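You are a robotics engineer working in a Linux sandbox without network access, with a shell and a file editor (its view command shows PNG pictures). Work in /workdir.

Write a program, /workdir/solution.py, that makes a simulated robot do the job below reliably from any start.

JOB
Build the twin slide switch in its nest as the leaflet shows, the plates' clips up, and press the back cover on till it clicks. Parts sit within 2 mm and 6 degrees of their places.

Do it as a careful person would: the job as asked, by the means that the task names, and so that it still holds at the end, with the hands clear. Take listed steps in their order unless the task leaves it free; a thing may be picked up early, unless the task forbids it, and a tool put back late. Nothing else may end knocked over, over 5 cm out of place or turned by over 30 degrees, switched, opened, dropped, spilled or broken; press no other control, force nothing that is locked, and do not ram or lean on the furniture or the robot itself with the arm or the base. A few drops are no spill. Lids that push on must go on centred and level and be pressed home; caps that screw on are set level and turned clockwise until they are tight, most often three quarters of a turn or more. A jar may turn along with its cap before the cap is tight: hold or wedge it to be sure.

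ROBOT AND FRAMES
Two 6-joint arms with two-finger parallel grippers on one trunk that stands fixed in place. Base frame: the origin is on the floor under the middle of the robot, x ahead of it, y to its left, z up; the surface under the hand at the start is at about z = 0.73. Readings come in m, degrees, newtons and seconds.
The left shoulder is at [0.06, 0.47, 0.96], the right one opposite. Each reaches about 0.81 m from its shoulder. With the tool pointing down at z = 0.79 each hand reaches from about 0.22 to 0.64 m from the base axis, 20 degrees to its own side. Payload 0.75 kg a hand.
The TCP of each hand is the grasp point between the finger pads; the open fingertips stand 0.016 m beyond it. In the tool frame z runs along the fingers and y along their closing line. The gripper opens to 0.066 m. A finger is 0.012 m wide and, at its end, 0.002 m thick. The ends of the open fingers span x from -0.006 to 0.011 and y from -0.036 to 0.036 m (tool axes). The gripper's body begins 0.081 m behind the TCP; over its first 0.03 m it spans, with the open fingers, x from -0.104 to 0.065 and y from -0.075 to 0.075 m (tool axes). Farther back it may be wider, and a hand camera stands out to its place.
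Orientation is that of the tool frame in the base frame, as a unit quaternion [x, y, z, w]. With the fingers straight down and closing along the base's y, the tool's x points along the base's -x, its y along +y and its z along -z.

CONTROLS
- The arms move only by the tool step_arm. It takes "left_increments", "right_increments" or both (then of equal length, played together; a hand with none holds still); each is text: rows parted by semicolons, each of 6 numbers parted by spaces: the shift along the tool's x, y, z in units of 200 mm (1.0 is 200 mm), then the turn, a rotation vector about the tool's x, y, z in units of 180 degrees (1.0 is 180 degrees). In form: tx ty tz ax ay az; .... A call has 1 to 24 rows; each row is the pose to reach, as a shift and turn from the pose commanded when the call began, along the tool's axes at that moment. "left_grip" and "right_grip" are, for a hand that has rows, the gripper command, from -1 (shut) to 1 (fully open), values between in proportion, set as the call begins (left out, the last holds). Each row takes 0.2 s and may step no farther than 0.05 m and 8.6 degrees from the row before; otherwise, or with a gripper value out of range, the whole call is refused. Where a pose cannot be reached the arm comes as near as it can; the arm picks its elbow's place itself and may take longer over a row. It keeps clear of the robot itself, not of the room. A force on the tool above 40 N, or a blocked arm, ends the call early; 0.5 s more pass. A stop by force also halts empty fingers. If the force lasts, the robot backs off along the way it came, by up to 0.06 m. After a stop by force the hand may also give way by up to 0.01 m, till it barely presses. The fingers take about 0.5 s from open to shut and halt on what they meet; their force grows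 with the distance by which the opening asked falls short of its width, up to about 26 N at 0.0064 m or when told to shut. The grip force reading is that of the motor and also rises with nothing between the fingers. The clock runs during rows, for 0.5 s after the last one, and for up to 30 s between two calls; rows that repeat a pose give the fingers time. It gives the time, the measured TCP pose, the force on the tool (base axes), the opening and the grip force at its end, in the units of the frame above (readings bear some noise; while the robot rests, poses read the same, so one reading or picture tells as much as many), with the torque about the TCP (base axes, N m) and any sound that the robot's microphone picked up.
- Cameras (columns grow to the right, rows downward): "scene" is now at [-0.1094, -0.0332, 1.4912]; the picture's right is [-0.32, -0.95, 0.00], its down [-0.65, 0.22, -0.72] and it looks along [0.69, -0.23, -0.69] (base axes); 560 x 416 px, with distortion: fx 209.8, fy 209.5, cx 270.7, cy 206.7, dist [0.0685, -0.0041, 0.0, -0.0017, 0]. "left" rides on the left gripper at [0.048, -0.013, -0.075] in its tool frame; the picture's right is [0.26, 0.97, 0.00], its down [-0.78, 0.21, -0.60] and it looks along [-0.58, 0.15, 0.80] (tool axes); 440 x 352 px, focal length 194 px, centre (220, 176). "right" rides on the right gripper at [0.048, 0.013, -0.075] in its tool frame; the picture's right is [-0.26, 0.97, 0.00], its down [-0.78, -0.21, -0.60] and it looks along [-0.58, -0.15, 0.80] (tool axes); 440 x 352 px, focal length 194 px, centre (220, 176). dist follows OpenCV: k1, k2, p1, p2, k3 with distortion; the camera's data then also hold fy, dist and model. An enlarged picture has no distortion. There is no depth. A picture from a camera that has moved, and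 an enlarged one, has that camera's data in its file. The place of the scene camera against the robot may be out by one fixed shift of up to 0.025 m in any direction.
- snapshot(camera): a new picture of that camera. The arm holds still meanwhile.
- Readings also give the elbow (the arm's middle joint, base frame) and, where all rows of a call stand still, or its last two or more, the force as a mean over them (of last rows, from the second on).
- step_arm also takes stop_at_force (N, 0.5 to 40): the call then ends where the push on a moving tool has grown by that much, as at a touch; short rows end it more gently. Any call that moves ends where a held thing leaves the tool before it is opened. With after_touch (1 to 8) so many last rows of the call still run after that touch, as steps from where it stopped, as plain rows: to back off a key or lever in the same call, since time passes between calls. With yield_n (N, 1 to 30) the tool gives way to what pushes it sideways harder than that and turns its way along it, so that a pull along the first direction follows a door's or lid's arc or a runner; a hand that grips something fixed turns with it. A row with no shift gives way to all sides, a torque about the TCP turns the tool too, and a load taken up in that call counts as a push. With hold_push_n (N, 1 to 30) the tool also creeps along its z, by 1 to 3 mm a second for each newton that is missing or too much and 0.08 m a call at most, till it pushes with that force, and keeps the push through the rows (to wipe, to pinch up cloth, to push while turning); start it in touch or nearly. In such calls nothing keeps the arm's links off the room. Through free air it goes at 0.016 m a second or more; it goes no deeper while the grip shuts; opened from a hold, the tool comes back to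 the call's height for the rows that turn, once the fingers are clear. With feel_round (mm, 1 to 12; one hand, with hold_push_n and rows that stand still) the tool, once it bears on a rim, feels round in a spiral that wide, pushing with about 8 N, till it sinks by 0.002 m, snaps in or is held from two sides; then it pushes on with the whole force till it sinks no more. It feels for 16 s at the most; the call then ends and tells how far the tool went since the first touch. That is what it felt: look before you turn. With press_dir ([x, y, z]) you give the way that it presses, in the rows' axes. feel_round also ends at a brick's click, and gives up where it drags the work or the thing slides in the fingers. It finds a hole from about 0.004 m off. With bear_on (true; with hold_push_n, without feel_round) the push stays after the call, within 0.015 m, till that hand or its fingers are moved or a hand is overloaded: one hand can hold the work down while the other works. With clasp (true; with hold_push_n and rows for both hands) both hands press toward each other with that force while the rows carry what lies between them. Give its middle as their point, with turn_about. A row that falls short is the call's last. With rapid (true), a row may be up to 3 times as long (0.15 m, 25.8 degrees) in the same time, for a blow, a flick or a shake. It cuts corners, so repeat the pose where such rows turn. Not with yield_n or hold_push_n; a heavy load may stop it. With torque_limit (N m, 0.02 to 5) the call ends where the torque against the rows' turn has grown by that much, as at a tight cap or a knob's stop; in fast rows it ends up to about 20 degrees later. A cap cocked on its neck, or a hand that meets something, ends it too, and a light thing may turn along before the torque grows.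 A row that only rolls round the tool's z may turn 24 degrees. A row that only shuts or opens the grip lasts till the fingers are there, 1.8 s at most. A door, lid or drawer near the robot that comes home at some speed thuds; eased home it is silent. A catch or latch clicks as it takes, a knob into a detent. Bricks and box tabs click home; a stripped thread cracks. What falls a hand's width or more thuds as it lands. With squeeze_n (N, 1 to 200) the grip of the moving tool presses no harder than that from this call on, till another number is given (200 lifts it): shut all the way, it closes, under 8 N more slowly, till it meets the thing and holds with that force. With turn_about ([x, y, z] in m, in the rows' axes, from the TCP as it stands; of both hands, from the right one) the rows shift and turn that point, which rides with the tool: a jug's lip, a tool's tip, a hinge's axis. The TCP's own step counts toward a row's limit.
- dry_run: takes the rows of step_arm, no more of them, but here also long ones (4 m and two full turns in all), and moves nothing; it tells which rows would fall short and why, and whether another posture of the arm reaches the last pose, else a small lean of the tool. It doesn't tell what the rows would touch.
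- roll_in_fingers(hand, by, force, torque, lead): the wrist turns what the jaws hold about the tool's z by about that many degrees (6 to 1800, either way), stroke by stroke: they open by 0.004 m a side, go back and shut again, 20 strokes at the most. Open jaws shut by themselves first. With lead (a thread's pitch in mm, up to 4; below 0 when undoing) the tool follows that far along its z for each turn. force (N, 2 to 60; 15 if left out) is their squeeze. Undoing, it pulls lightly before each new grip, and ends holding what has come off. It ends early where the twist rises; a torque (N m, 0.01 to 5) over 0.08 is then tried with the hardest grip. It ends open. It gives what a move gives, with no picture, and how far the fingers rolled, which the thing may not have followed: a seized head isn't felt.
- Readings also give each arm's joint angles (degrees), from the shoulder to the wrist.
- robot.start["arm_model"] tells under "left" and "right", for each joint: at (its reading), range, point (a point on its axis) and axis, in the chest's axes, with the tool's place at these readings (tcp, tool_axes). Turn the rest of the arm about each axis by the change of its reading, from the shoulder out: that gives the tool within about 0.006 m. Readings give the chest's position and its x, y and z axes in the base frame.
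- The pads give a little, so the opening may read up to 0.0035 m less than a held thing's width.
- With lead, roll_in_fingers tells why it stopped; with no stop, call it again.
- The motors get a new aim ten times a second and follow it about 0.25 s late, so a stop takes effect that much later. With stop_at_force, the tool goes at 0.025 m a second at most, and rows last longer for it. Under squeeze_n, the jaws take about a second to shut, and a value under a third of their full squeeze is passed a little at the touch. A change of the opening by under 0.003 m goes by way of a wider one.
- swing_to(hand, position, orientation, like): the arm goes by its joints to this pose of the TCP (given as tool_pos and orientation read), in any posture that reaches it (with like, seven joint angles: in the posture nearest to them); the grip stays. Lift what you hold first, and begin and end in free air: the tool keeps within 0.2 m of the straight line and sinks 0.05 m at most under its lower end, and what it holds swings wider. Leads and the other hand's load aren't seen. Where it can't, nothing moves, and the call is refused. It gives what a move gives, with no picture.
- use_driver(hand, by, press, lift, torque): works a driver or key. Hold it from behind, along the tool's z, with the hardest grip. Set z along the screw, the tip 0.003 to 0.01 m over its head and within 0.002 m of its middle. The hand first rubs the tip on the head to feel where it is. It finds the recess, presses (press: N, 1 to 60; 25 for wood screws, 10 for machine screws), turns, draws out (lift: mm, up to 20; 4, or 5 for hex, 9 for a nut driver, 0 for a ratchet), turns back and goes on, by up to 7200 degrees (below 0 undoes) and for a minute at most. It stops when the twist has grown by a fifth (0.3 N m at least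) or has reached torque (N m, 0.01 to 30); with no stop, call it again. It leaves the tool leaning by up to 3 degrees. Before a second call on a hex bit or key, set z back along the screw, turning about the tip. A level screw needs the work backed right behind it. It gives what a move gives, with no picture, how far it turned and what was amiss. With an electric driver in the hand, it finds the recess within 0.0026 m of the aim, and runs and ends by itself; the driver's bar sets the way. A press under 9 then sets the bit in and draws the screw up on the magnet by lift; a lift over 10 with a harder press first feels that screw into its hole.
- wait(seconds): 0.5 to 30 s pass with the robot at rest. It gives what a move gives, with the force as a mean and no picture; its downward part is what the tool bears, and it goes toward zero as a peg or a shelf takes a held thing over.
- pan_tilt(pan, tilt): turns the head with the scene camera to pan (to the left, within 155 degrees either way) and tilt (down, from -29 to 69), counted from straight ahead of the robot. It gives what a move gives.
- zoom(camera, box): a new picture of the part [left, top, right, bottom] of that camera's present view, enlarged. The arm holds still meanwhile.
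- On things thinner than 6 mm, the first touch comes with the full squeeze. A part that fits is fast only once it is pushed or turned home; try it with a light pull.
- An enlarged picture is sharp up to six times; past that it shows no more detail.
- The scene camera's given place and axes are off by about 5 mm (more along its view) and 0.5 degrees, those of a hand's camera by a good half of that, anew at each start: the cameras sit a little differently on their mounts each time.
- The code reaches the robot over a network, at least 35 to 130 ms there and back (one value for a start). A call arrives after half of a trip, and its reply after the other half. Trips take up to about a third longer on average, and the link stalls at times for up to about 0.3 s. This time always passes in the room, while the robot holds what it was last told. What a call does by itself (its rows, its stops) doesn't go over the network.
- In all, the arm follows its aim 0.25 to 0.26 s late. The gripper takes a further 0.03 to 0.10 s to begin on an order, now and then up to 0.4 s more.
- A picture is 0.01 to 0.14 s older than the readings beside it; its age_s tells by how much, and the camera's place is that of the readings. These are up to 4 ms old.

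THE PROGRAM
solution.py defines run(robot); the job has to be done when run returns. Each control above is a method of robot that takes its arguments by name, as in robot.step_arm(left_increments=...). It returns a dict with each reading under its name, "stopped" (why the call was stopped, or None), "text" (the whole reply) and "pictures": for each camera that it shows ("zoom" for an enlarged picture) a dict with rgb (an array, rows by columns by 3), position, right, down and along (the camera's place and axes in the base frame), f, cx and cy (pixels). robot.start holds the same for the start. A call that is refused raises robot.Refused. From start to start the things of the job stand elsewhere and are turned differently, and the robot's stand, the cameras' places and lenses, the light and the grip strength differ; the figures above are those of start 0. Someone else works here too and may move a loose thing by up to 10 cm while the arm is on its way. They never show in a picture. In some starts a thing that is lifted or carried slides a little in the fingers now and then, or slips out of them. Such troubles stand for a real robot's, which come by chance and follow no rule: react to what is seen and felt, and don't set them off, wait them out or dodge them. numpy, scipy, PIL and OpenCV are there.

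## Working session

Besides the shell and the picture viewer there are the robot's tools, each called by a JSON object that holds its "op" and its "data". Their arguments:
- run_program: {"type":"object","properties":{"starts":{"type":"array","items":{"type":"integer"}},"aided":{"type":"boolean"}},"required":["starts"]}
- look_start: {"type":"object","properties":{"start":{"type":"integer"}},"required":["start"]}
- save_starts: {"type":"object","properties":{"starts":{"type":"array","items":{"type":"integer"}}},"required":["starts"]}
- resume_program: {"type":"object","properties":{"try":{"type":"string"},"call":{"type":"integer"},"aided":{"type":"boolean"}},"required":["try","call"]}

Start 0 reads:
time_s: 0.0
left_tool_pos: [0.3222, 0.1482, 1.012]
left_orientation: [0.0, 1.0, 0.005, -0.003]
left_contact_force: [-0.4, 0.9, 0.1]
left_torque: [-0.03, 0.01, -0.01]
left_finger_gap: 0.0659
left_finger_force: 0.1
left_joint angles: [50.8, 11.7, 0.0, 84.0, 0.0, 85.0, 50.8]
left_elbow: [0.1343, 0.3777, 1.2398]
right_tool_pos: [0.3344, -0.1147, 1.0108]
right_orientation: [-0.001, 1.0, -0.005, -0.004]
right_contact_force: [0.3, -0.1, 0.1]
right_torque: [-0.02, 0.0, -0.04]
right_finger_gap: 0.0661
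right_finger_force: 0.1
right_joint angles: [52.3, 18.5, 0.0, 74.3, 0.0, 87.9, 52.1]
right_elbow: [0.153, -0.3484, 1.2244]
chest position: [0.0001, 0.0001, 0.9601]
chest axes: [[1.0, -0.0002, 0.0], [0.0002, 1.0, 0.0], [0.0, 0.0, 1.0]]
head pan, tilt: [-18.8, 43.6]
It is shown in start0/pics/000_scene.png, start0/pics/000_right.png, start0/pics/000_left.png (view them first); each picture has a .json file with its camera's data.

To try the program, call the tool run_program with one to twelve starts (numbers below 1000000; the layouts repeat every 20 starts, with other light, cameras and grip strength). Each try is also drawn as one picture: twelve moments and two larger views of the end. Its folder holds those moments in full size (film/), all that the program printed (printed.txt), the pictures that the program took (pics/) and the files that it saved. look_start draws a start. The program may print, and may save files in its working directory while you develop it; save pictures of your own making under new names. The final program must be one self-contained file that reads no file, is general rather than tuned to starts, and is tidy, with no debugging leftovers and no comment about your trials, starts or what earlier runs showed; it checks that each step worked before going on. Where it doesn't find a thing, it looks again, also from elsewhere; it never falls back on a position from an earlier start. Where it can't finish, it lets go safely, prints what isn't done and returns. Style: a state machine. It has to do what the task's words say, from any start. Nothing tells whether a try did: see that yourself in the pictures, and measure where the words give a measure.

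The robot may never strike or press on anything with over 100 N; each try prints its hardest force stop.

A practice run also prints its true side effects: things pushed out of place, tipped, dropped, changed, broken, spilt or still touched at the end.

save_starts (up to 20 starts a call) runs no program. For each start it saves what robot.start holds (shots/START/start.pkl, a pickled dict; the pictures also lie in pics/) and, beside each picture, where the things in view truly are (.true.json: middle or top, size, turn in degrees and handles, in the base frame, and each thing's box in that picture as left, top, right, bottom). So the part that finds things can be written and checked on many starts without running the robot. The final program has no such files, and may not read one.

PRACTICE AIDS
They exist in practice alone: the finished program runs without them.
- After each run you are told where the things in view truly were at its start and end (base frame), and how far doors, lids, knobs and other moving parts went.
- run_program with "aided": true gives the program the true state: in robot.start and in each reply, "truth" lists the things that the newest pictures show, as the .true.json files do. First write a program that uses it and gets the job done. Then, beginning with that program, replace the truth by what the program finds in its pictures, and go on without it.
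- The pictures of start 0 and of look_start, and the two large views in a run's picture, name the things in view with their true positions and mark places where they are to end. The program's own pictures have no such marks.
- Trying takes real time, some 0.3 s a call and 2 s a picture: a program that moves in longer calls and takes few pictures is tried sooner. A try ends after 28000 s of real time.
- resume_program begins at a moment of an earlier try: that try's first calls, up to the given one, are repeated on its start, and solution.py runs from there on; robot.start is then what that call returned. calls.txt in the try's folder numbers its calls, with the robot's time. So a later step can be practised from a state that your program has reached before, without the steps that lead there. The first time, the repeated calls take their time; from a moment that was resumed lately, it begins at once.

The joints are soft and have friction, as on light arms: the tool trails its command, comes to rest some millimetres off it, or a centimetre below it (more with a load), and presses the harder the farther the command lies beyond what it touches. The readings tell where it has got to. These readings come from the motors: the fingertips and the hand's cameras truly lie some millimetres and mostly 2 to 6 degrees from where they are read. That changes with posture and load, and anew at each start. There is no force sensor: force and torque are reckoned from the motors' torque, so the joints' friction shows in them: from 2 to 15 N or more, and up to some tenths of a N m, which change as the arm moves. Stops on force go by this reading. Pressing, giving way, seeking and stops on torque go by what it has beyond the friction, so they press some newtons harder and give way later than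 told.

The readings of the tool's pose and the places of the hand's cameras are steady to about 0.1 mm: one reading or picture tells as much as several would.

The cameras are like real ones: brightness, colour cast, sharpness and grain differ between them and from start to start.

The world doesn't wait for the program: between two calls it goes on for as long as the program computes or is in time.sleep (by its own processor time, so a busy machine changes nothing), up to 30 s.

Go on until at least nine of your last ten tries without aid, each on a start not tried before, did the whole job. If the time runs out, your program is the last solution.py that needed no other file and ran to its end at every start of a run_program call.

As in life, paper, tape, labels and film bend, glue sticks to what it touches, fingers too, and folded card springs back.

```bash
cd /workdir; ls -laR . | head -50; cat start0/pics/*.json; nproc; free -g; python3 -V
```

```text
.:
total 16
drwxr-xr-x  4 agent agent 4096 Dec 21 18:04 .
drwxr-xr-x 22 root  root  4096 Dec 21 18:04 ..
drwxr-xr-x  2 agent agent 4096 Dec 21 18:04 pics
drwxr-xr-x  3 agent agent 4096 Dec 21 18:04 start0

./pics:
total 8
drwxr-xr-x 2 agent agent 4096 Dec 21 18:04 .
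drwxr-xr-x 4 agent agent 4096 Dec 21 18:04 ..

./start0:
total 12
drwxr-xr-x 3 agent agent 4096 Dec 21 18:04 .
drwxr-xr-x 4 agent agent 4096 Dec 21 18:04 ..
drwxr-xr-x 2 agent agent 4096 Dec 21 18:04 pics

./start0/pics:
total 736
drwxr-xr-x 2 agent agent   4096 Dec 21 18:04 .
drwxr-xr-x 3 agent agent   4096 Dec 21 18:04 ..
-rw-r--r-- 1 agent agent    195 Jan  1  1970 000_left.json
-rw-r--r-- 1 agent agent 215328 Jan  1  1970 000_left.png
-rw-r--r-- 1 agent agent    196 Jan  1  1970 000_right.json
-rw-r--r-- 1 agent agent 216505 Jan  1  1970 000_right.png
-rw-r--r-- 1 agent agent    275 Jan  1  1970 000_scene.json
-rw-r--r-- 1 agent agent 295681 Jan  1  1970 000_scene.png
{"position": [0.2745, 0.1357, 1.0871], "right": [-0.2559, 0.9667, 0.01], "down": [0.7798, 0.2003, 0.5931], "along": [0.5714, 0.1595, -0.8051], "f": 194.2, "cx": 220.0, "cy": 176.0, "age_s": 0.05}{"position": [0.2864, -0.101, 1.0857], "right": [0.2537, 0.9672, -0.0128], "down": [0.78, -0.1969, 0.594], "along": [0.572, -0.1607, -0.8044], "f": 194.2, "cx": 220.0, "cy": 176.0, "age_s": 0.034}{"position": [-0.1094, -0.0332, 1.4912], "right": [-0.322, -0.9468, 0.0], "down": [-0.6535, 0.2222, -0.7236], "along": [0.6851, -0.233, -0.6902], "f": 209.8, "cx": 270.7, "cy": 206.7, "fy": 209.5, "dist": [0.0685, -0.0041, 0.0, -0.0017, 0], "model": "radial", "age_s": 0.049}2
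               total        used        free      shared  buff/cache   available
Mem:               3           0           3           0           0           3
Swap:              0           0           0
Python 3.13.15
```

View /workdir/start0/pics/000_scene.png

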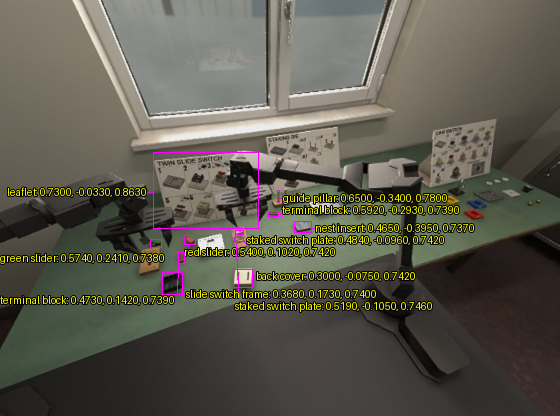

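View /workdir/start0/pics/000_right.png

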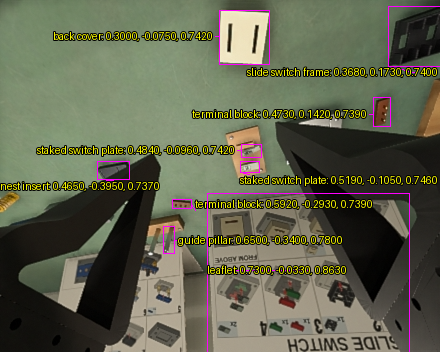

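View /workdir/start0/pics/000_left.png

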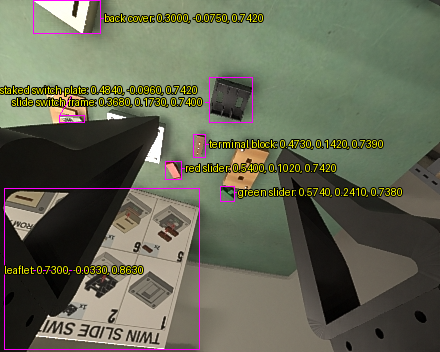

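{"op": "save_starts", "data": {"starts": [0,1,2,3,4,5,6,7,8,9,10,11,12,13,14,15,16,17,18,19]}}

```text
shots/0: start.pkl, pics/000_scene.true.json, pics/000_right.true.json, pics/000_left.true.json
shots/1: start.pkl, pics/000_scene.true.json, pics/000_right.true.json, pics/000_left.true.json
shots/2: start.pkl, pics/000_scene.true.json, pics/000_right.true.json, pics/000_left.true.json
shots/3: start.pkl, pics/000_scene.true.json, pics/000_right.true.json, pics/000_left.true.json
shots/4: start.pkl, pics/000_scene.true.json, pics/000_right.true.json, pics/000_left.true.json
shots/5: start.pkl, pics/000_scene.true.json, pics/000_right.true.json, pics/000_left.true.json
shots/6: start.pkl, pics/000_scene.true.json, pics/000_right.true.json, pics/000_left.true.json
shots/7: start.pkl, pics/000_scene.true.json, pics/000_right.true.json, pics/000_left.true.json
shots/8: start.pkl, pics/000_scene.true.json, pics/000_right.true.json, pics/000_left.true.json
shots/9: start.pkl, pics/000_scene.true.json, pics/000_right.true.json, pics/000_left.true.json
shots/10: start.pkl, pics/000_scene.true.json, pics/000_right.true.json, pics/000_left.true.json
shots/11: start.pkl, pics/000_scene.true.json, pics/000_right.true.json, pics/000_left.true.json
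shots/12: start.pkl, pics/000_scene.true.json, pics/000_right.true.json, pics/000_left.true.json
shots/13: start.pkl, pics/000_scene.true.json, pics/000_right.true.json, pics/000_left.true.json
shots/14: start.pkl, pics/000_scene.true.json, pics/000_right.true.json, pics/000_left.true.json
shots/15: start.pkl, pics/000_scene.true.json, pics/000_right.true.json, pics/000_left.true.json
shots/16: start.pkl, pics/000_scene.true.json, pics/000_right.true.json, pics/000_left.true.json
shots/17: start.pkl, pics/000_scene.true.json, pics/000_right.true.json, pics/000_left.true.json
shots/18: start.pkl, pics/000_scene.true.json, pics/000_right.true.json, pics/000_left.true.json
shots/19: start.pkl, pics/000_scene.true.json, pics/000_right.true.json, pics/000_left.true.json
```

{"op": "look_start", "data": {"start": 1}}

```text
time_s: 0.0
left_tool_pos: [0.4008, 0.2343, 0.9961]
left_orientation: [0.001, 1.0, 0.004, -0.005]
left_contact_force: [-0.5, -0.5, 0.0]
left_torque: [-0.06, -0.06, -0.02]
left_finger_gap: 0.0657
left_finger_force: 0.0
left_joint angles: [34.7, 11.9, 0.0, 86.8, 0.0, 82.0, 34.6]
left_elbow: [0.1599, 0.4045, 1.2427]
right_tool_pos: [0.3463, -0.0741, 1.0242]
right_orientation: [-0.001, 1.0, -0.005, -0.003]
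right_contact_force: [-0.4, 1.5, 0.6]
right_torque: [-0.01, 0.0, 0.0]
right_finger_gap: 0.0658
right_finger_force: 0.1
right_joint angles: [54.1, 27.7, 0.0, 57.3, 0.0, 95.8, 54.0]
right_elbow: [0.1746, -0.3125, 1.2013]
chest position: [0.0003, 0.0001, 0.9601]
chest axes: [[1.0, -0.0002, 0.0], [0.0002, 1.0, 0.0], [0.0, 0.0, 1.0]]
head pan, tilt: [-0.5, 43.8]
pictures: runs/002_start1/pics/000_scene.png, runs/002_start1/pics/000_right.png, runs/002_start1/pics/000_left.png
```

```bash
cd /workdir; cat shots/0/pics/000_scene.true.json; echo; cat shots/0/pics/000_left.true.json; echo; python3 -c "
import pickle
d=pickle.load(open('shots/0/start.pkl','rb'))
for k,v in d.items():
    if k=='pictures':
        for c,p in v.items():
            print(c,{a:(b.shape if hasattr(b,'shape') else b) for a,b in p.items()})
    else: print(k,repr(v))
"; pip list 2>/dev/null; which gcc g++ cc clang
```

```text
{"time_s": 0.0, "things": [{"name": "slide switch frame", "centre": [0.368, 0.173, 0.74], "size": [0.059, 0.063, 0.021], "yaw": 2.0, "tilt": 0, "foot_top_z": [0.73, 0.751], "box": [162, 272, 182, 294]}, {"name": "green slider", "centre": [0.574, 0.241, 0.738], "size": [0.042, 0.017, 0.025], "yaw": -120.0, "tilt": 90, "foot_top_z": [0.73, 0.747], "box": [150, 239, 161, 247]}, {"name": "red slider", "centre": [0.54, 0.102, 0.742], "size": [0.042, 0.017, 0.025], "yaw": 35.0, "tilt": 0, "foot_top_z": [0.73, 0.755], "box": [184, 235, 195, 244]}, {"name": "staked switch plate", "centre": [0.484, -0.096, 0.742], "size": [0.037, 0.017, 0.005], "yaw": -77.0, "tilt": 34, "foot_top_z": [0.736, 0.749], "box": [234, 237, 243, 241]}, {"name": "terminal block", "centre": [0.473, 0.142, 0.739], "size": [0.047, 0.017, 0.018], "yaw": -177.0, "tilt": 0, "foot_top_z": [0.73, 0.748], "box": [178, 252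, 184, 263]}, {"name": "staked switch plate", "centre": [0.519, -0.105, 0.746], "size": [0.037, 0.017, 0.005], "yaw": -90.0, "tilt": 0, "foot_top_z": [0.744, 0.749], "box": [235, 230, 243, 234]}, {"name": "terminal block", "centre": [0.592, -0.293, 0.739], "size": [0.047, 0.017, 0.018], "yaw": 67.0, "tilt": 0, "foot_top_z": [0.73, 0.748], "box": [268, 211, 278, 216]}, {"name": "back cover", "centre": [0.3, -0.075, 0.742], "size": [0.059, 0.063, 0.025], "yaw": -18.0, "tilt": 0, "foot_top_z": [0.73, 0.755], "box": [233, 269, 252, 287]}, {"name": "nest insert", "centre": [0.465, -0.395, 0.737], "size": [0.068, 0.044, 0.014], "yaw": -94.0, "tilt": 0, "foot_top_z": [0.73, 0.744], "box": [294, 221, 311, 232]}, {"name": "leaflet", "centre": [0.73, -0.033, 0.863], "size": [0.42, 0.193, 0.265], "yaw": -95.0, "tilt": 0, "foot_top_z": [0.73, 0.995], "box": [153, 152, 258, 228]}, {"name": "guide pillar", "centre": [0.65, -0.34, 0.78], "size": [0.012, 0.012, 0.092], "yaw": -90.0, "tilt": 0, "foot_top_z": [0.734, 0.826], "box": [277, 190, 279, 202]}]}
{"time_s": 0.0, "things": [{"name": "slide switch frame", "centre": [0.368, 0.173, 0.74], "size": [0.059, 0.063, 0.021], "yaw": 2.0, "tilt": 0, "foot_top_z": [0.73, 0.751], "box": [209, 77, 252, 122]}, {"name": "green slider", "centre": [0.574, 0.241, 0.738], "size": [0.042, 0.017, 0.025], "yaw": -120.0, "tilt": 90, "foot_top_z": [0.73, 0.747], "box": [220, 186, 234, 201]}, {"name": "red slider", "centre": [0.54, 0.102, 0.742], "size": [0.042, 0.017, 0.025], "yaw": 35.0, "tilt": 0, "foot_top_z": [0.73, 0.755], "box": [165, 161, 181, 179]}, {"name": "staked switch plate", "centre": [0.484, -0.096, 0.742], "size": [0.037, 0.017, 0.005], "yaw": -77.0, "tilt": 34, "foot_top_z": [0.736, 0.749], "box": [59, 115, 84, 122]}, {"name": "terminal block",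 "centre": [0.473, 0.142, 0.739], "size": [0.047, 0.017, 0.018], "yaw": -177.0, "tilt": 0, "foot_top_z": [0.73, 0.748], "box": [193, 134, 205, 157]}, {"name": "staked switch plate", "centre": [0.519, -0.105, 0.746], "size": [0.037, 0.017, 0.005], "yaw": -90.0, "tilt": 0, "foot_top_z": [0.744, 0.749]}, {"name": "terminal block", "centre": [0.592, -0.293, 0.739], "size": [0.047, 0.017, 0.018], "yaw": 67.0, "tilt": 0, "foot_top_z": [0.73, 0.748]}, {"name": "back cover", "centre": [0.3, -0.075, 0.742], "size": [0.059, 0.063, 0.025], "yaw": -18.0, "tilt": 0, "foot_top_z": [0.73, 0.755], "box": [33, 0, 100, 33]}, {"name": "nest insert", "centre": [0.465, -0.395, 0.737], "size": [0.068, 0.044, 0.014], "yaw": -94.0, "tilt": 0, "foot_top_z": [0.73, 0.744]}, {"name": "leaflet", "centre": [0.73, -0.033, 0.863], "size": [0.42, 0.193, 0.265], "yaw": -95.0, "tilt": 0, "foot_top_z": [0.73, 0.995], "box": [4, 188, 199, 349]}, {"name": "guide pillar", "centre": [0.65, -0.34, 0.78], "size": [0.012, 0.012, 0.092], "yaw": -90.0, "tilt": 0, "foot_top_z": [0.734, 0.826]}]}
stopped None
text 'time_s: 0.0\nleft_tool_pos: [0.3222, 0.1482, 1.012]\nleft_orientation: [0.0, 1.0, 0.005, -0.003]\nleft_contact_force: [-0.4, 0.9, 0.1]\nleft_torque: [-0.03, 0.01, -0.01]\nleft_finger_gap: 0.0659\nleft_finger_force: 0.1\nleft_joint angles: [50.8, 11.7, 0.0, 84.0, 0.0, 85.0, 50.8]\nleft_elbow: [0.1343, 0.3777, 1.2398]\nright_tool_pos: [0.3344, -0.1147, 1.0108]\nright_orientation: [-0.001, 1.0, -0.005, -0.004]\nright_contact_force: [0.3, -0.1, 0.1]\nright_torque: [-0.02, 0.0, -0.04]\nright_finger_gap: 0.0661\nright_finger_force: 0.1\nright_joint angles: [52.3, 18.5, 0.0, 74.3, 0.0, 87.9, 52.1]\nright_elbow: [0.153, -0.3484, 1.2244]\nchest position: [0.0001, 0.0001, 0.9601]\nchest axes: [[1.0, -0.0002, 0.0],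 [0.0002, 1.0, 0.0], [0.0, 0.0, 1.0]]\nhead pan, tilt: [-18.8, 43.6]'
time_s 0.0
left_tool_pos [0.3222, 0.1482, 1.012]
left_orientation [0.0, 1.0, 0.005, -0.003]
left_contact_force [-0.4, 0.9, 0.1]
left_torque [-0.03, 0.01, -0.01]
left_finger_gap 0.0659
left_finger_force 0.1
left_joint angles [50.8, 11.7, 0.0, 84.0, 0.0, 85.0, 50.8]
left_elbow [0.1343, 0.3777, 1.2398]
right_tool_pos [0.3344, -0.1147, 1.0108]
right_orientation [-0.001, 1.0, -0.005, -0.004]
right_contact_force [0.3, -0.1, 0.1]
right_torque [-0.02, 0.0, -0.04]
right_finger_gap 0.0661
right_finger_force 0.1
right_joint angles [52.3, 18.5, 0.0, 74.3, 0.0, 87.9, 52.1]
right_elbow [0.153, -0.3484, 1.2244]
chest position [0.0001, 0.0001, 0.9601]
chest axes [[1.0, -0.0002, 0.0], [0.0002, 1.0, 0.0], [0.0, 0.0, 1.0]]
head pan, tilt [-18.8, 43.6]
scene {'position': (3,), 'right': (3,), 'down': (3,), 'along': (3,), 'f': 209.8, 'cx': 270.7, 'cy': 206.7, 'fy': 209.5, 'dist': (5,), 'model': 'radial', 'age_s': 0.049, 'rgb': (416, 560, 3)}
right {'position': (3,), 'right': (3,), 'down': (3,), 'along': (3,), 'f': 194.2, 'cx': 220.0, 'cy': 176.0, 'age_s': 0.034, 'rgb': (352, 440, 3)}
left {'position': (3,), 'right': (3,), 'down': (3,), 'along': (3,), 'f': 194.2, 'cx': 220.0, 'cy': 176.0, 'age_s': 0.05, 'rgb': (352, 440, 3)}
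arm_model {'left': {'at': [50.84, 11.69, 0.0, 84.04, 0.0, 85.01, 50.8], 'range': [[-175.0, 175.0], [-104.0, 70.0], [0.0, 0.0], [2.0, 178.0], [-175.0, 175.0], [-105.0, 126.0], [-175.0, 175.0]], 'point': [[0.06, 0.47, -0.048], [0.06, 0.47, 0.0], [0.06, 0.47, 0.0], [0.1352, 0.3776, 0.2817], [0.2609, 0.2234, 0.2617], [0.3237, 0.1462, 0.2517], [0.3229, 0.1473, 0.147]], 'axis': [[0.0, 0.0, -1.0], [0.7754, 0.6315, 0.0], [0.0, 0.0, 0.0], [0.7754, 0.6315, 0.0], [-0.6284, 0.7715, 0.1], [0.7753, 0.6315, -0.0001], [0.0082, -0.01, 0.9999]], 'slides': [False, False, False, False, False, False, False], 'tcp': [0.3222, 0.1482, 0.052], 'tool_axes': [[-1.0, -0.0003, 0.0074], [-0.0002, 1.0, 0.01], [-0.0074, 0.01, -0.9999]]}, 'right': {'at': [52.32, 18.55, 0.0, 74.33, 0.01, 87.86, 52.15], 'range': [[-175.0, 175.0], [-104.0, 70.0], [0.0, 0.0], [2.0, 178.0], [-175.0, 175.0], [-105.0, 126.0], [-175.0, 175.0]], 'point': [[0.06, -0.47, -0.0481], [0.06, -0.47, 0.0], [0.06, -0.47, 0.0], [0.1528, -0.3498, 0.2655], [0.2749, -0.1917, 0.2555], [0.336, -0.1126, 0.2504], [0.3351, -0.1137, 0.1457]], 'axis': [[0.0, 0.0, 1.0], [-0.7915, 0.6112, 0.0], [0.0, 0.0, 0.0], [-0.7915, 0.6112, 0.0], [0.6104, 0.7905, -0.0501], [-0.7915, 0.6112, 0.0001], [-0.0079, -0.01, -0.9999]], 'slides': [False, False, False, False, False, False, False], 'tcp': [0.3345, -0.1146, 0.0507], 'tool_axes': [[-1.0, -0.0023, 0.0071], [-0.0023, 0.9999, -0.01], [-0.0071, -0.01, -0.9999]]}}which: no gcc in (/usr/local/sbin:/usr/local/bin:/usr/sbin:/usr/bin:/sbin:/bin)
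which: no g++ in (/usr/local/sbin:/usr/local/bin:/usr/sbin:/usr/bin:/sbin:/bin)
which: no cc in (/usr/local/sbin:/usr/local/bin:/usr/sbin:/usr/bin:/sbin:/bin)
which: no clang in (/usr/local/sbin:/usr/local/bin:/usr/sbin:/usr/bin:/sbin:/bin)
```

View /workdir/runs/002_start1/pics/000_scene.png

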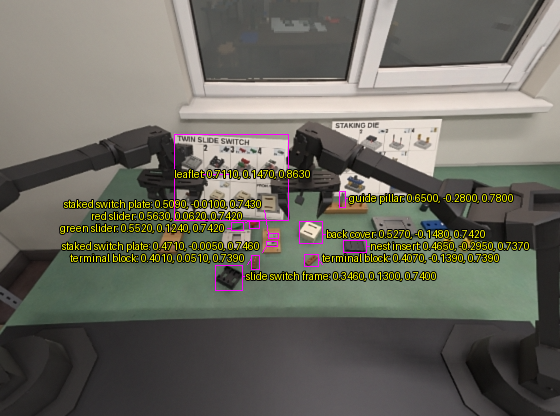

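```bash
cd /workdir; cat > lib0.py <<'EOF'
import numpy as np, pickle
from scipy.spatial.transform import Rotation as Rot
from PIL import Image

def pose(r, h):
    return np.array(r[h+'_tool_pos']), Rot.from_quat(r[h+'_orientation']).as_matrix()
DOWN = np.diag([-1.,1.,-1.])
def Rz(a): return Rot.from_euler('z', a, degrees=True).as_matrix()
def Ry(a): return Rot.from_euler('y', a, degrees=True).as_matrix()
def Rx(a): return Rot.from_euler('x', a, degrees=True).as_matrix()
class Arms:
    def __init__(s, robot):
        s.robot = robot; s.r = robot.start
        s.cmd = {h: pose(s.r, h) for h in ('left','right')}
    def rows(s, h, p, R, n):
        p0, R0 = s.cmd[h]
        d = R0.T @ (np.array(p) - p0); w = Rot.from_matrix(R0.T @ R).as_rotvec()
        return '; '.join(' '.join('%.6f' % v for v in np.r_[d*k/n/0.2, w*k/n/np.pi]) for k in range(1, n+1))
    def move(s, grip=None, step=0.04, **goals):
        n = 1
        for h,(p,R) in goals.items():
            p0,R0 = s.cmd[h]
            n = max(n, int(np.ceil(np.linalg.norm(np.array(p)-p0)/step)), int(np.ceil(np.degrees(Rot.from_matrix(R0.T@R).magnitude())/8)))
        kw = {h+'_increments': s.rows(h,p,R,n) for h,(p,R) in goals.items()}
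        if grip is not None:
            for h in goals: kw[h+'_grip'] = grip
        s.r = s.robot.step_arm(**kw)
        for h,(p,R) in goals.items():
            s.cmd[h] = (np.array(p,float), R)
            pm, Rm = pose(s.r,h)
            print(h, 'cmd', np.round(p,4), 'err mm', np.round((pm-p)*1000,1), 'rot', np.round(np.degrees(Rot.from_matrix(Rm@R.T).as_rotvec()),2), 'F', s.r[h+'_contact_force'], s.r['stopped'], list(s.r.get('pictures',{}).keys()))
        return s.r
EOF
cat lib0.py > solution.py; cat >> solution.py <<'EOF'
def run(robot):
    A = Arms(robot)
    print(robot.start.get('truth'))
    r = A.move(left=([0.25,0.42,1.0],DOWN), right=([0.25,-0.42,1.0],DOWN))
    print(r['text'])
    r = robot.pan_tilt(pan=0, tilt=40)
    print(r['text'])
    r = robot.snapshot(camera='scene')
    print(r['text'])
    for box in ([210,130,340,230],[220,135,290,190],[270,135,340,190],[220,175,290,230],[270,175,340,230],[180,220,280,300],[260,220,360,300]):
        r = robot.zoom(camera='scene', box=box)
        print(r['text'], {k:(v.shape if hasattr(v,'shape') and v.ndim>1 else v) for k,v in r['pictures']['zoom'].items()})
    r = A.move(left=([0.52,0.03,0.93],Ry(-35)@DOWN))
    r = robot.snapshot(camera='left')
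    r = robot.zoom(camera='left', box=[60,0,380,256])
EOF
```

```text
(no output)
```

{"op": "run_program", "data": {"starts": [0], "aided": true}}

```text
start 0: the program ran to its end; ended at 7 s after 13 calls; force stops 0; side effects: none; picture: runs/003_start0/film.png
truly, at the start (base frame, m): slide switch frame middle [0.368, 0.173, 0.74], turned 2.0 degrees; green slider middle [0.574, 0.241, 0.738], turned -120.0 degrees; red slider middle [0.54, 0.102, 0.742], turned 35.0 degrees; staked switch plate middle [0.484, -0.096, 0.742], turned -77.0 degrees; terminal block middle [0.473, 0.142, 0.739], turned -177.0 degrees; staked switch plate middle [0.519, -0.105, 0.746], turned -90.0 degrees; terminal block middle [0.592, -0.293, 0.739], turned 67.0 degrees; back cover middle [0.3, -0.075, 0.742], turned -18.0 degrees; nest insert middle [0.465, -0.395, 0.737], turned -94.0 degrees; leaflet middle [0.73, -0.033, 0.863], turned -95.0 degrees; guide pillar middle [0.65, -0.34, 0.78], turned -90.0 degrees
truly, at the end (base frame, m): slide switch frame middle [0.368, 0.173, 0.74], turned 2.0 degrees; green slider middle [0.574, 0.241, 0.738], turned -120.0 degrees; red slider middle [0.54, 0.102, 0.742], turned 35.0 degrees; staked switch plate middle [0.484, -0.096, 0.742], turned -77.0 degrees; terminal block middle [0.473, 0.142, 0.739], turned -177.0 degrees; staked switch plate middle [0.519, -0.105, 0.746], turned -90.0 degrees; terminal block middle [0.592, -0.293, 0.739], turned 67.0 degrees; back cover middle [0.3, -0.075, 0.742], turned -18.0 degrees; leaflet middle [0.73, -0.033, 0.863], turned -95.0 degrees; nest insert middle [0.465, -0.395, 0.737], turned -94.0 degrees; guide pillar middle [0.65, -0.34, 0.78], turned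 -90.0 degrees; die spring middle [0.46, -0.695, 0.752], turned -90.0 degrees
ht_elbow: [-0.0334, -0.4957, 1.2496]
chest position: [0.0001, 0.0001, 0.9601]
chest axes: [[1.0, 0.0, 0.0], [0.0, 1.0, 0.0], [0.0, 0.0, 1.0]]
head pan, tilt: [0.1, 40.0]
taken
4.16 times; it has an f, cx and cy of its own {'position': array([-1.0010e-01,  1.0000e-04,  1.4979e+00]), 'right': array([ 0.0017, -1.    ,  0.    ]), 'down': array([-0.6432, -0.0011, -0.7657]), 'along': array([ 0.7657,  0.0013, -0.6432]), 'f': 873.2, 'cx': 261.9, 'cy': 316.6, 'age_s': 0.027, 'rgb': (414, 560, 3)}
7.58 times; it has an f, cx and cy of its own {'position': array([-1.0010e-01,  1.0000e-04,  1.4979e+00]), 'right': array([ 0.0017, -1.    ,  0.    ]), 'down': array([-0.6432, -0.0011, -0.7657]), 'along': array([ 0.7657,  0.0013, -0.6432]), 'f': 1589.6, 'cx': 397.7, 'cy': 539.5, 'age_s': 0.04, 'rgb': (414, 560, 3)}
7.58 times; it has an f, cx and cy of its own {'position': array([-1.0010e-01,  1.0000e-04,  1.4979e+00]), 'right': array([ 0.0017, -1.    ,  0.    ]), 'down': array([-0.6432, -0.0011, -0.7657]), 'along': array([ 0.7657,  0.0013, -0.6432]), 'f': 1589.6, 'cx': 21.5, 'cy': 539.5, 'age_s': 0.03, 'rgb': (414, 560, 3)}
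7.52 times; it has an f, cx and cy of its own {'position': array([-1.0010e-01,  1.0000e-04,  1.4979e+00]), 'right': array([ 0.0017, -1.    ,  0.    ]), 'down': array([-0.6432, -0.0011, -0.7657]), 'along': array([ 0.7657,  0.0013, -0.6432]), 'f': 1578.6, 'cx': 397.1, 'cy': 238.4, 'age_s': 0.031, 'rgb': (414, 560, 3)}
7.52 times; it has an f, cx and cy of its own {'position': array([-1.0010e-01,  1.0000e-04,  1.4979e+00]), 'right': array([ 0.0017, -1.    ,  0.    ]), 'down': array([-0.6432, -0.0011, -0.7657]), 'along': array([ 0.7657,  0.0013, -0.6432]), 'f': 1578.6, 'cx': 23.3, 'cy': 238.4, 'age_s': 0.044, 'rgb': (414, 560, 3)}
5.23 times; it has an f, cx and cy of its own {'position': array([-1.0010e-01,  1.0000e-04,  1.4979e+00]), 'right': array([ 0.0017, -1.    ,  0.    ]), 'down': array([-0.6432, -0.0011, -0.7657]), 'along': array([ 0.7657,  0.0013, -0.6432]), 'f': 1097.2, 'cx': 489.3, 'cy': -69.0, 'age_s': 0.035, 'rgb': (414, 560, 3)}
5.23 times; it has an f, cx and cy of its own {'position': array([-1.0010e-01,  1.0000e-04,  1.4979e+00]), 'right': array([ 0.0017, -1.    ,  0.    ]), 'down': array([-0.6432, -0.0011, -0.7657]), 'along': array([ 0.7657,  0.0013, -0.6432]), 'f': 1098.3, 'cx': 76.5, 'cy': -69.1, 'age_s': 0.035, 'rgb': (414, 560, 3)}
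left cmd [0.52 0.03 0.93] err mm [-3.9  3.3  0.6] rot [-0.18  0.45  0.18] F [-12.0, 17.5, -2.3] None []
```

```bash
cd /workdir; ls -R runs/003_start0; head -c 6000 runs/003_start0/printed.txt; cat runs/003_start0/calls.txt
```

```text
runs/003_start0:
calls.txt
film
film.png
pics
printed.txt
solution.py

runs/003_start0/film:
00_0s.png
01_0s.png
02_0s.png
03_4s.png
04_4s.png
05_4s.png
06_4s.png
07_4s.png
08_4s.png
09_7s.png
10_7s.png
11_7s.png

runs/003_start0/pics:
000_left.json
000_left.png
000_right.json
000_right.png
000_scene.json
000_scene.png
003_scene.json
003_scene.png
004_zoom.json
004_zoom.png
005_zoom.json
005_zoom.png
006_zoom.json
006_zoom.png
007_zoom.json
007_zoom.png
008_zoom.json
008_zoom.png
009_zoom.json
009_zoom.png
010_zoom.json
010_zoom.png
012_left.json
012_left.png
013_zoom.json
013_zoom.png
[{'name': 'slide switch frame', 'centre': [0.368, 0.173, 0.74], 'size': [0.059, 0.063, 0.021], 'yaw': 2.0, 'tilt': 0, 'foot_top_z': [0.73, 0.751]}, {'name': 'green slider', 'centre': [0.574, 0.241, 0.738], 'size': [0.042, 0.017, 0.025], 'yaw': -120.0, 'tilt': 90, 'foot_top_z': [0.73, 0.747]}, {'name': 'red slider', 'centre': [0.54, 0.102, 0.742], 'size': [0.042, 0.017, 0.025], 'yaw': 35.0, 'tilt': 0, 'foot_top_z': [0.73, 0.755]}, {'name': 'staked switch plate', 'centre': [0.484, -0.096, 0.742], 'size': [0.037, 0.017, 0.005], 'yaw': -77.0, 'tilt': 34, 'foot_top_z': [0.736, 0.749]}, {'name': 'terminal block', 'centre': [0.473, 0.142, 0.739], 'size': [0.047, 0.017, 0.018], 'yaw': -177.0, 'tilt': 0, 'foot_top_z': [0.73, 0.748]}, {'name': 'staked switch plate', 'centre': [0.519, -0.105, 0.746], 'size': [0.037, 0.017, 0.005], 'yaw': -90.0, 'tilt': 0, 'foot_top_z': [0.744, 0.749]}, {'name': 'terminal block', 'centre': [0.592, -0.293, 0.739], 'size': [0.047, 0.017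, 0.018], 'yaw': 67.0, 'tilt': 0, 'foot_top_z': [0.73, 0.748]}, {'name': 'back cover', 'centre': [0.3, -0.075, 0.742], 'size': [0.059, 0.063, 0.025], 'yaw': -18.0, 'tilt': 0, 'foot_top_z': [0.73, 0.755]}, {'name': 'nest insert', 'centre': [0.465, -0.395, 0.737], 'size': [0.068, 0.044, 0.014], 'yaw': -94.0, 'tilt': 0, 'foot_top_z': [0.73, 0.744]}, {'name': 'leaflet', 'centre': [0.73, -0.033, 0.863], 'size': [0.42, 0.193, 0.265], 'yaw': -95.0, 'tilt': 0, 'foot_top_z': [0.73, 0.995]}, {'name': 'guide pillar', 'centre': [0.65, -0.34, 0.78], 'size': [0.012, 0.012, 0.092], 'yaw': -90.0, 'tilt': 0, 'foot_top_z': [0.734, 0.826]}]
left cmd [0.25 0.42 1.  ] err mm [ 3.1 -2.1  0.3] rot [-0.69  0.   -0.11] F [9.1, -2.3, 2.2] None []
right cmd [ 0.25 -0.42  1.  ] err mm [ 1.5  3.  -1. ] rot [ 0.46 -0.23  0.23] F [9.5, 2.7, 2.9] None []
time_s: 2.2
left_tool_pos: [0.2531, 0.4179, 1.0003]
left_orientation: [0.001, 1.0, -0.006, 0.0]
left_contact_force: [9.1, -2.3, 2.2]
left_torque: [-0.03, -0.34, -0.01]
left_finger_gap: 0.0659
left_finger_force: 0.2
left_joint angles: [14.4, -29.6, 0.0, 129.2, 0.7, 80.3, 14.2]
left_elbow: [-0.0345, 0.494, 1.2489]
right_tool_pos: [0.2515, -0.417, 0.999]
right_orientation: [-0.002, 1.0, 0.004, 0.002]
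right_contact_force: [9.5, 2.7, 2.9]
right_torque: [0.02, -0.37, -0.02]
right_finger_gap: 0.0661
right_finger_force: 0.2
right_joint angles: [15.1, -29.9, 0.0, 129.7, 0.4, 80.0, 14.8]
right_elbow: [-0.0333, -0.4971, 1.2521]
left joints allow a turn about the tool's z of: [190.0, -160.0]
right joints allow a turn about the tool's z of: [160.0, -190.0]
chest position: [0.0001, 0.0001, 0.9601]
chest axes: [[1.0, 0.0, 0.0], [0.0, 1.0, 0.0], [0.0, 0.0, 1.0]]
head pan, tilt: [-18.8, 43.6]
time_s: 3.5
left_tool_pos: [0.252, 0.419, 1.0003]
left_orientation: [-0.001, 1.0, -0.006, 0.0]
left_contact_force: [8.9, -3.0, 3.5]
left_torque: [0.01, -0.35, 0.02]
left_finger_gap: 0.0659
left_finger_force: 0.0
left_joint angles: [14.1, -29.8, 0.0, 129.4, 0.7, 80.4, 14.1]
left_elbow: [-0.0351, 0.4943, 1.2502]
right_tool_pos: [0.2509, -0.4181, 0.9988]
right_orientation: [-0.001, 1.0, 0.004, 0.002]
right_contact_force: [9.8, 4.0, 2.4]
right_torque: [-0.02, -0.32, -0.01]
right_finger_gap: 0.0661
right_finger_force: 0.0
right_joint angles: [14.8, -30.1, 0.0, 129.9, 0.5, 80.0, 14.6]
right_elbow: [-0.0334, -0.4957, 1.2496]
chest position: [0.0001, 0.0001, 0.9601]
chest axes: [[1.0, 0.0, 0.0], [0.0, 1.0, 0.0], [0.0, 0.0, 1.0]]
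head pan, tilt: [0.1, 40.0]
taken
4.16 times; it has an f, cx and cy of its own {'position': array([-1.0010e-01,  1.0000e-04,  1.4979e+00]), 'right': array([ 0.0017, -1.    ,  0.    ]), 'down': array([-0.6432, -0.0011, -0.7657]), 'along': array([ 0.7657,  0.0013, -0.6432]), 'f': 873.2, 'cx': 261.9, 'cy': 316.6, 'age_s': 0.027, 'rgb': (414, 560, 3)}
7.58 times; it has an f, cx and cy of its own {'position': array([-1.0010e-01,  1.0000e-04,  1.4979e+00]), 'right': array([ 0.0017, -1.    ,  0.    ]), 'down': array([-0.6432, -0.0011, -0.7657]), 'along': array([ 0.7657,  0.0013, -0.6432]), 'f': 1589.6, 'cx': 397.7, 'cy': 539.5, 'age_s': 0.04, 'rgb': (414, 560, 3)}
7.58 times; it has an f, cx and cy of its own {'position': array([-1.0010e-01,  1.0000e-04,  1.4979e+00]), 'right': array([ 0.0017, -1.    ,  0.    ]), 'down': array([-0.6432, -0.0011, -0.7657]), 'along': array([ 0.7657,  0.0013, -0.6432]), 'f': 1589.6, 'cx': 21.5, 'cy': 539.5, 'age_s': 0.03, 'rgb': (414, 560, 3)}
7.52 times; it has an f, cx and cy of its own {'position': array([-1.0010e-01,  1.0000e-04,  1.4979e+00]), 'right': array([ 0.0017, -1.    ,  0.    ]), 'down': array([-0.6432, -0.0011, -0.7657]), 'along': array([ 0.7657,  0.0013, -0.6432]), 'f': 1578.6, 'cx': 397.1, 'cy': 238.4, 'age_s': 0.031, 'rgb': (414, 560, 3)}
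7.52 times; it has an f, cx and cy of its own {'position': array([-1.0010e-01,  1.0000e-04,  1.4979e+00]), 'right': array([ 0.0017, -1.    ,  0.    ]), 'down': array([-0.6432, -0.0011, -0.7657]), 'along': array([ 0.7657,  0.0013, -0.6432]), 'f': 1578.6, 'cx': 23.3, 'cy': 238.4, 'age_s': 0.044, 'rgb': (414, 560, 3)}
5.23 times; it has an f, cx and cy of its own {'position': array([-1.0010e-01,  1.0000e-04,  1.4979e+00]), 'right': array([ 0.0017, -1.    ,  0.    ]), 'down': array([-0.6432, -0.0011, -0.7657]), 'along': array([ 0.7657,  0.0013, -0.6432]), 'f': 1097.2, 'cx': 489.3, 'cy': -69.0, 'age_s': 0.035, 'rgb': (414, 560, 3)}
5.23 times; it has an f, cx and cy of its own {'position': array([-1.0010e-01,  1.0000e-04,  1.4979e+00]), 'right': array([ 0.0017, -1.    ,  0.    ]), 'down': array([-0.6432, -0.0011, -0.7657]), 'along': array([ 0.7657,  0.0013, -0.6432]), 'f': 1098.3, 'cx': 76.5, 'cy': -69.1, 'age_s': 0.035, 'rgb': (414, 560, 3)}
left cmd [0.52 0.03 0.93] err mm [-3.9  3.3  0.6] rot [-0.18  0.45  0.18] F [-12.0, 17.5, -2.3] None []
1 2.2 s step_arm
2 3.5 s pan_tilt
3 3.6 s snapshot
4 3.7 s zoom
5 3.8 s zoom
6 3.9 s zoom
7 4.0 s zoom
8 4.0 s zoom
9 4.1 s zoom
10 4.2 s zoom
11 7.2 s step_arm
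12 7.3 s snapshot
13 7.4 s zoom
```

View /workdir/runs/003_start0/film.png

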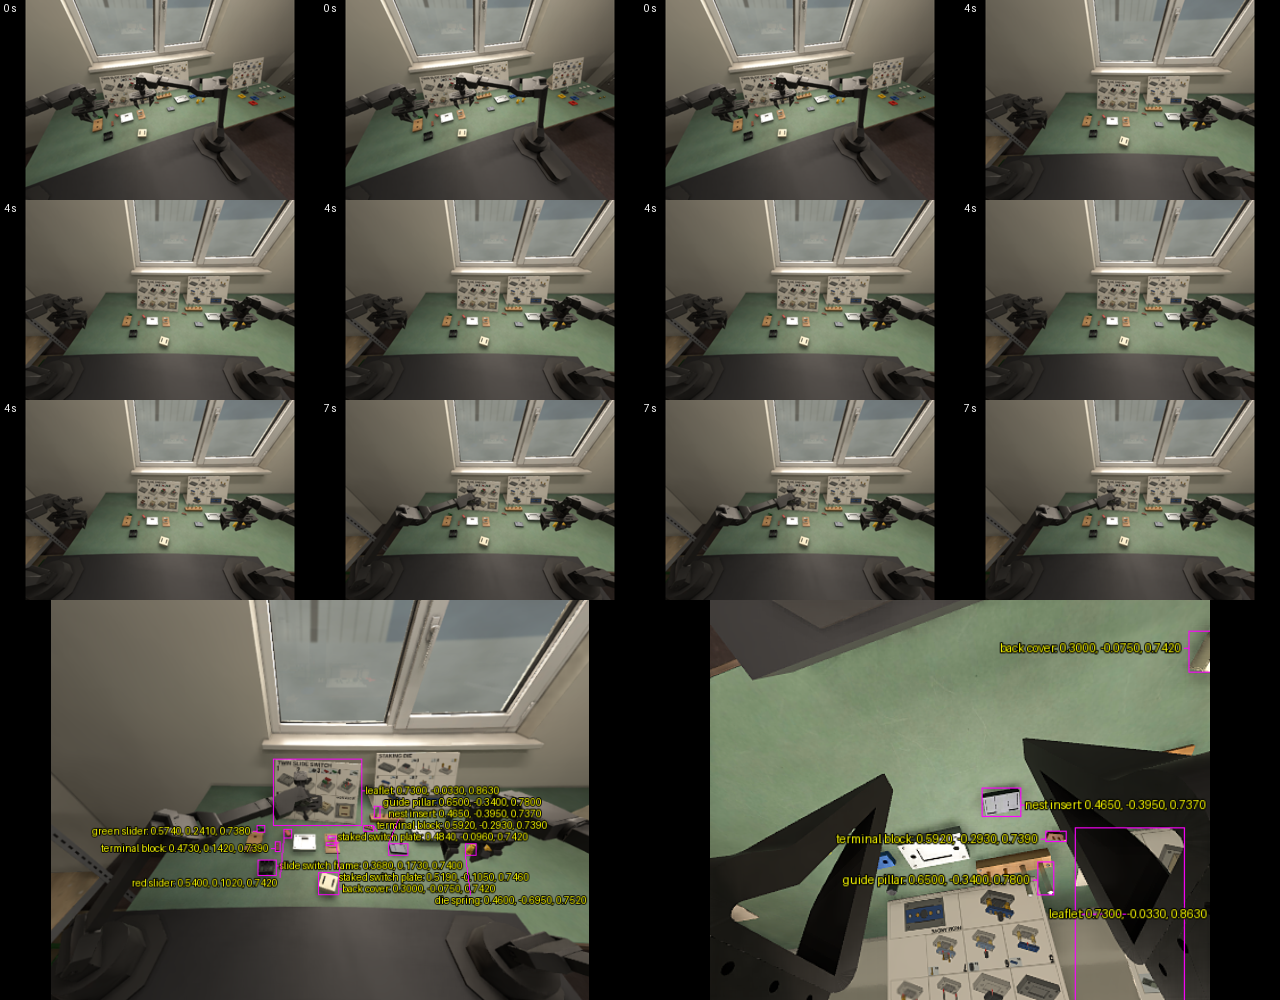

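View /workdir/runs/003_start0/pics/004_zoom.png

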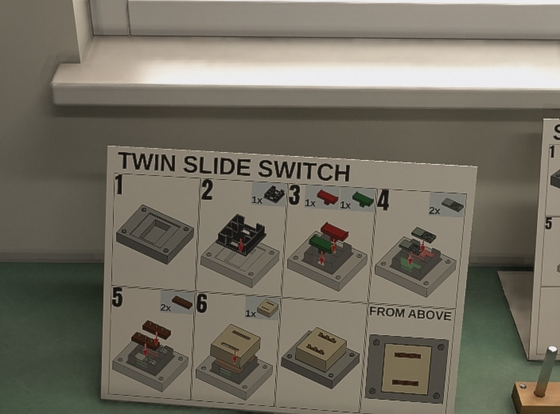

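View /workdir/runs/003_start0/pics/013_zoom.png

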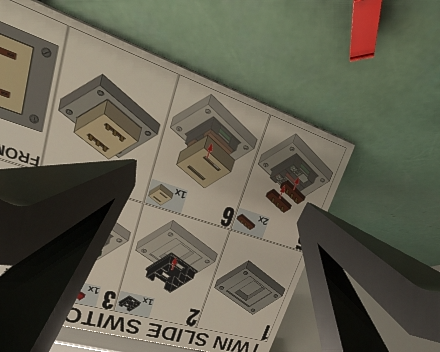

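View /workdir/runs/003_start0/pics/009_zoom.png

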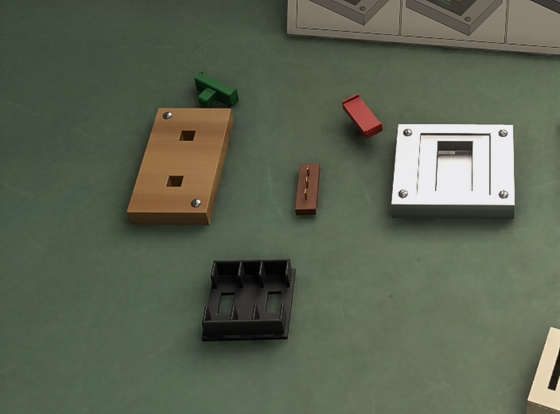

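```bash
cd /workdir; cat >> lib0.py <<'EOF'
def proj(c, P):
    d = np.asarray(P,float) - c['position']
    z = d @ c['along']
    return np.stack([c['cx'] + c['f']*(d @ c['right'])/z, c['cy'] + c['f']*(d @ c['down'])/z], -1), z
def zoom_at(robot, cam, c, P, half):
    uv, z = proj(c, P)
    w = max(half*c['f']/z, 440/12.); h = w*0.8
    H, W = c['rgb'].shape[:2]
    u = np.clip(uv[0], w, W-w); v = np.clip(uv[1], h, H-h)
    return robot.zoom(camera=cam, box=[int(u-w), int(v-h), int(u+w), int(v+h)])
EOF
cat lib0.py > solution.py; cat >> solution.py <<'EOF'
def run(robot):
    A = Arms(robot)
    r = A.move(left=([0.25,0.42,1.0],DOWN), right=([0.25,-0.42,1.0],DOWN))
    r = A.move(left=([0.50,0.06,0.99],Rz(0)@Ry(-10)@DOWN))
    r = robot.snapshot(camera='left'); c = r['pictures']['left']
    r = A.move(left=([0.50,0.0,0.85],Rz(-15)@Ry(-65)@DOWN))
    r = robot.snapshot(camera='left'); c = r['pictures']['left']
    for v in (0,55,110):
      for u in range(90,330,70):
        robot.zoom(camera='left', box=[u,v,u+80,v+64])
EOF
```

```text
(no output)
```

{"op": "run_program", "data": {"starts": [0]}}

```text
start 0: the program ran to its end; ended at 9 s after 17 calls; force stops 0; side effects: none; picture: runs/004_start0/film.png
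truly, at the start (base frame, m): slide switch frame middle [0.368, 0.173, 0.74], turned 2.0 degrees; green slider middle [0.574, 0.241, 0.738], turned -120.0 degrees; red slider middle [0.54, 0.102, 0.742], turned 35.0 degrees; staked switch plate middle [0.484, -0.096, 0.742], turned -77.0 degrees; terminal block middle [0.473, 0.142, 0.739], turned -177.0 degrees; staked switch plate middle [0.519, -0.105, 0.746], turned -90.0 degrees; terminal block middle [0.592, -0.293, 0.739], turned 67.0 degrees; back cover middle [0.3, -0.075, 0.742], turned -18.0 degrees; nest insert middle [0.465, -0.395, 0.737], turned -94.0 degrees; leaflet middle [0.73, -0.033, 0.863], turned -95.0 degrees; guide pillar middle [0.65, -0.34, 0.78], turned -90.0 degrees
truly, at the end (base frame, m): slide switch frame middle [0.368, 0.173, 0.74], turned 2.0 degrees; green slider middle [0.574, 0.241, 0.738], turned -120.0 degrees; red slider middle [0.54, 0.102, 0.742], turned 35.0 degrees; staked switch plate middle [0.484, -0.096, 0.742], turned -77.0 degrees; staked switch plate middle [0.519, -0.105, 0.746], turned -90.0 degrees; terminal block middle [0.592, -0.293, 0.739], turned 67.0 degrees; back cover middle [0.3, -0.075, 0.742], turned -18.0 degrees; leaflet middle [0.73, -0.033, 0.863], turned -95.0 degrees; nest insert middle [0.465, -0.395, 0.737], turned -94.0 degrees; guide pillar middle [0.65, -0.34, 0.78], turned -90.0 degrees; guide pillar middle [0.65, -0.38, 0.78], turned -90.0 degrees
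left cmd [0.25 0.42 1.  ] err mm [ 3.1 -2.1  0.3] rot [-0.69  0.   -0.11] F [9.1, -2.3, 2.2] None []
right cmd [ 0.25 -0.42  1.  ] err mm [ 1.5  3.  -1. ] rot [ 0.46 -0.23  0.23] F [9.5, 2.7, 2.9] None []
left cmd [0.5  0.06 0.99] err mm [-10.7  16.2  -1.7] rot [0.3  1.28 0.49] F [-4.7, 6.4, 0.5] None []
left cmd [0.5  0.   0.85] err mm [-9.1 13.7  7.5] rot [-1.01  0.77  0.26] F [2.5, -3.1, 3.0] None []
```

```bash
cd /workdir; cat > mont.py <<'EOF'
import sys, glob
from PIL import Image, ImageDraw
def mont(files, out, cols, scale=1.0, rot=False):
    ims=[Image.open(f).convert('RGB') for f in files]
    if rot: ims=[i.rotate(180) for i in ims]
    ims=[i.resize((int(i.width*scale),int(i.height*scale)),Image.LANCZOS) if scale!=1 else i for i in ims]
    w=max(i.width for i in ims); h=max(i.height for i in ims)
    rows=(len(ims)+cols-1)//cols
    M=Image.new('RGB',(w*cols,h*rows))
    for k,(i,f) in enumerate(zip(ims,files)):
        M.paste(i,((k%cols)*w,(k//cols)*h)); ImageDraw.Draw(M).text(((k%cols)*w+2,(k//cols)*h+2),f.split('/')[-1][:-4],fill=(255,255,0))
    M.save(out)
if __name__=='__main__':
    mont(sys.argv[5:], sys.argv[1], int(sys.argv[2]), float(sys.argv[3]), sys.argv[4]=='1')
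EOF
python3 mont.py /tmp/m.png 2 1 1 runs/004_start0/pics/00[345]_left.png; ls runs/004_start0/pics/*.png
```

```text
runs/004_start0/pics/000_left.png
runs/004_start0/pics/000_right.png
runs/004_start0/pics/000_scene.png
runs/004_start0/pics/004_left.png
runs/004_start0/pics/006_left.png
runs/004_start0/pics/007_zoom.png
runs/004_start0/pics/008_zoom.png
runs/004_start0/pics/009_zoom.png
runs/004_start0/pics/010_zoom.png
runs/004_start0/pics/011_zoom.png
runs/004_start0/pics/012_zoom.png
runs/004_start0/pics/013_zoom.png
runs/004_start0/pics/014_zoom.png
runs/004_start0/pics/015_zoom.png
runs/004_start0/pics/016_zoom.png
runs/004_start0/pics/017_zoom.png
runs/004_start0/pics/018_zoom.png
```

View /tmp/m.png

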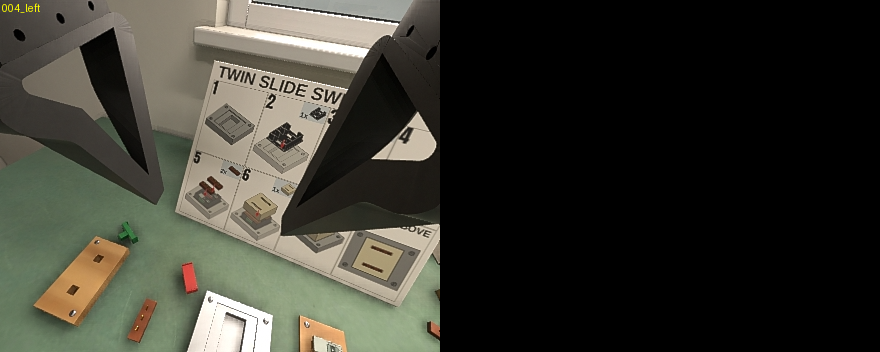

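```bash
cd /workdir; python3 mont.py /tmp/m.png 4 0.7 1 $(ls -r runs/004_start0/pics/0*_zoom.png) runs/004_start0/pics/006_left.png
```

```text
(no output)
```

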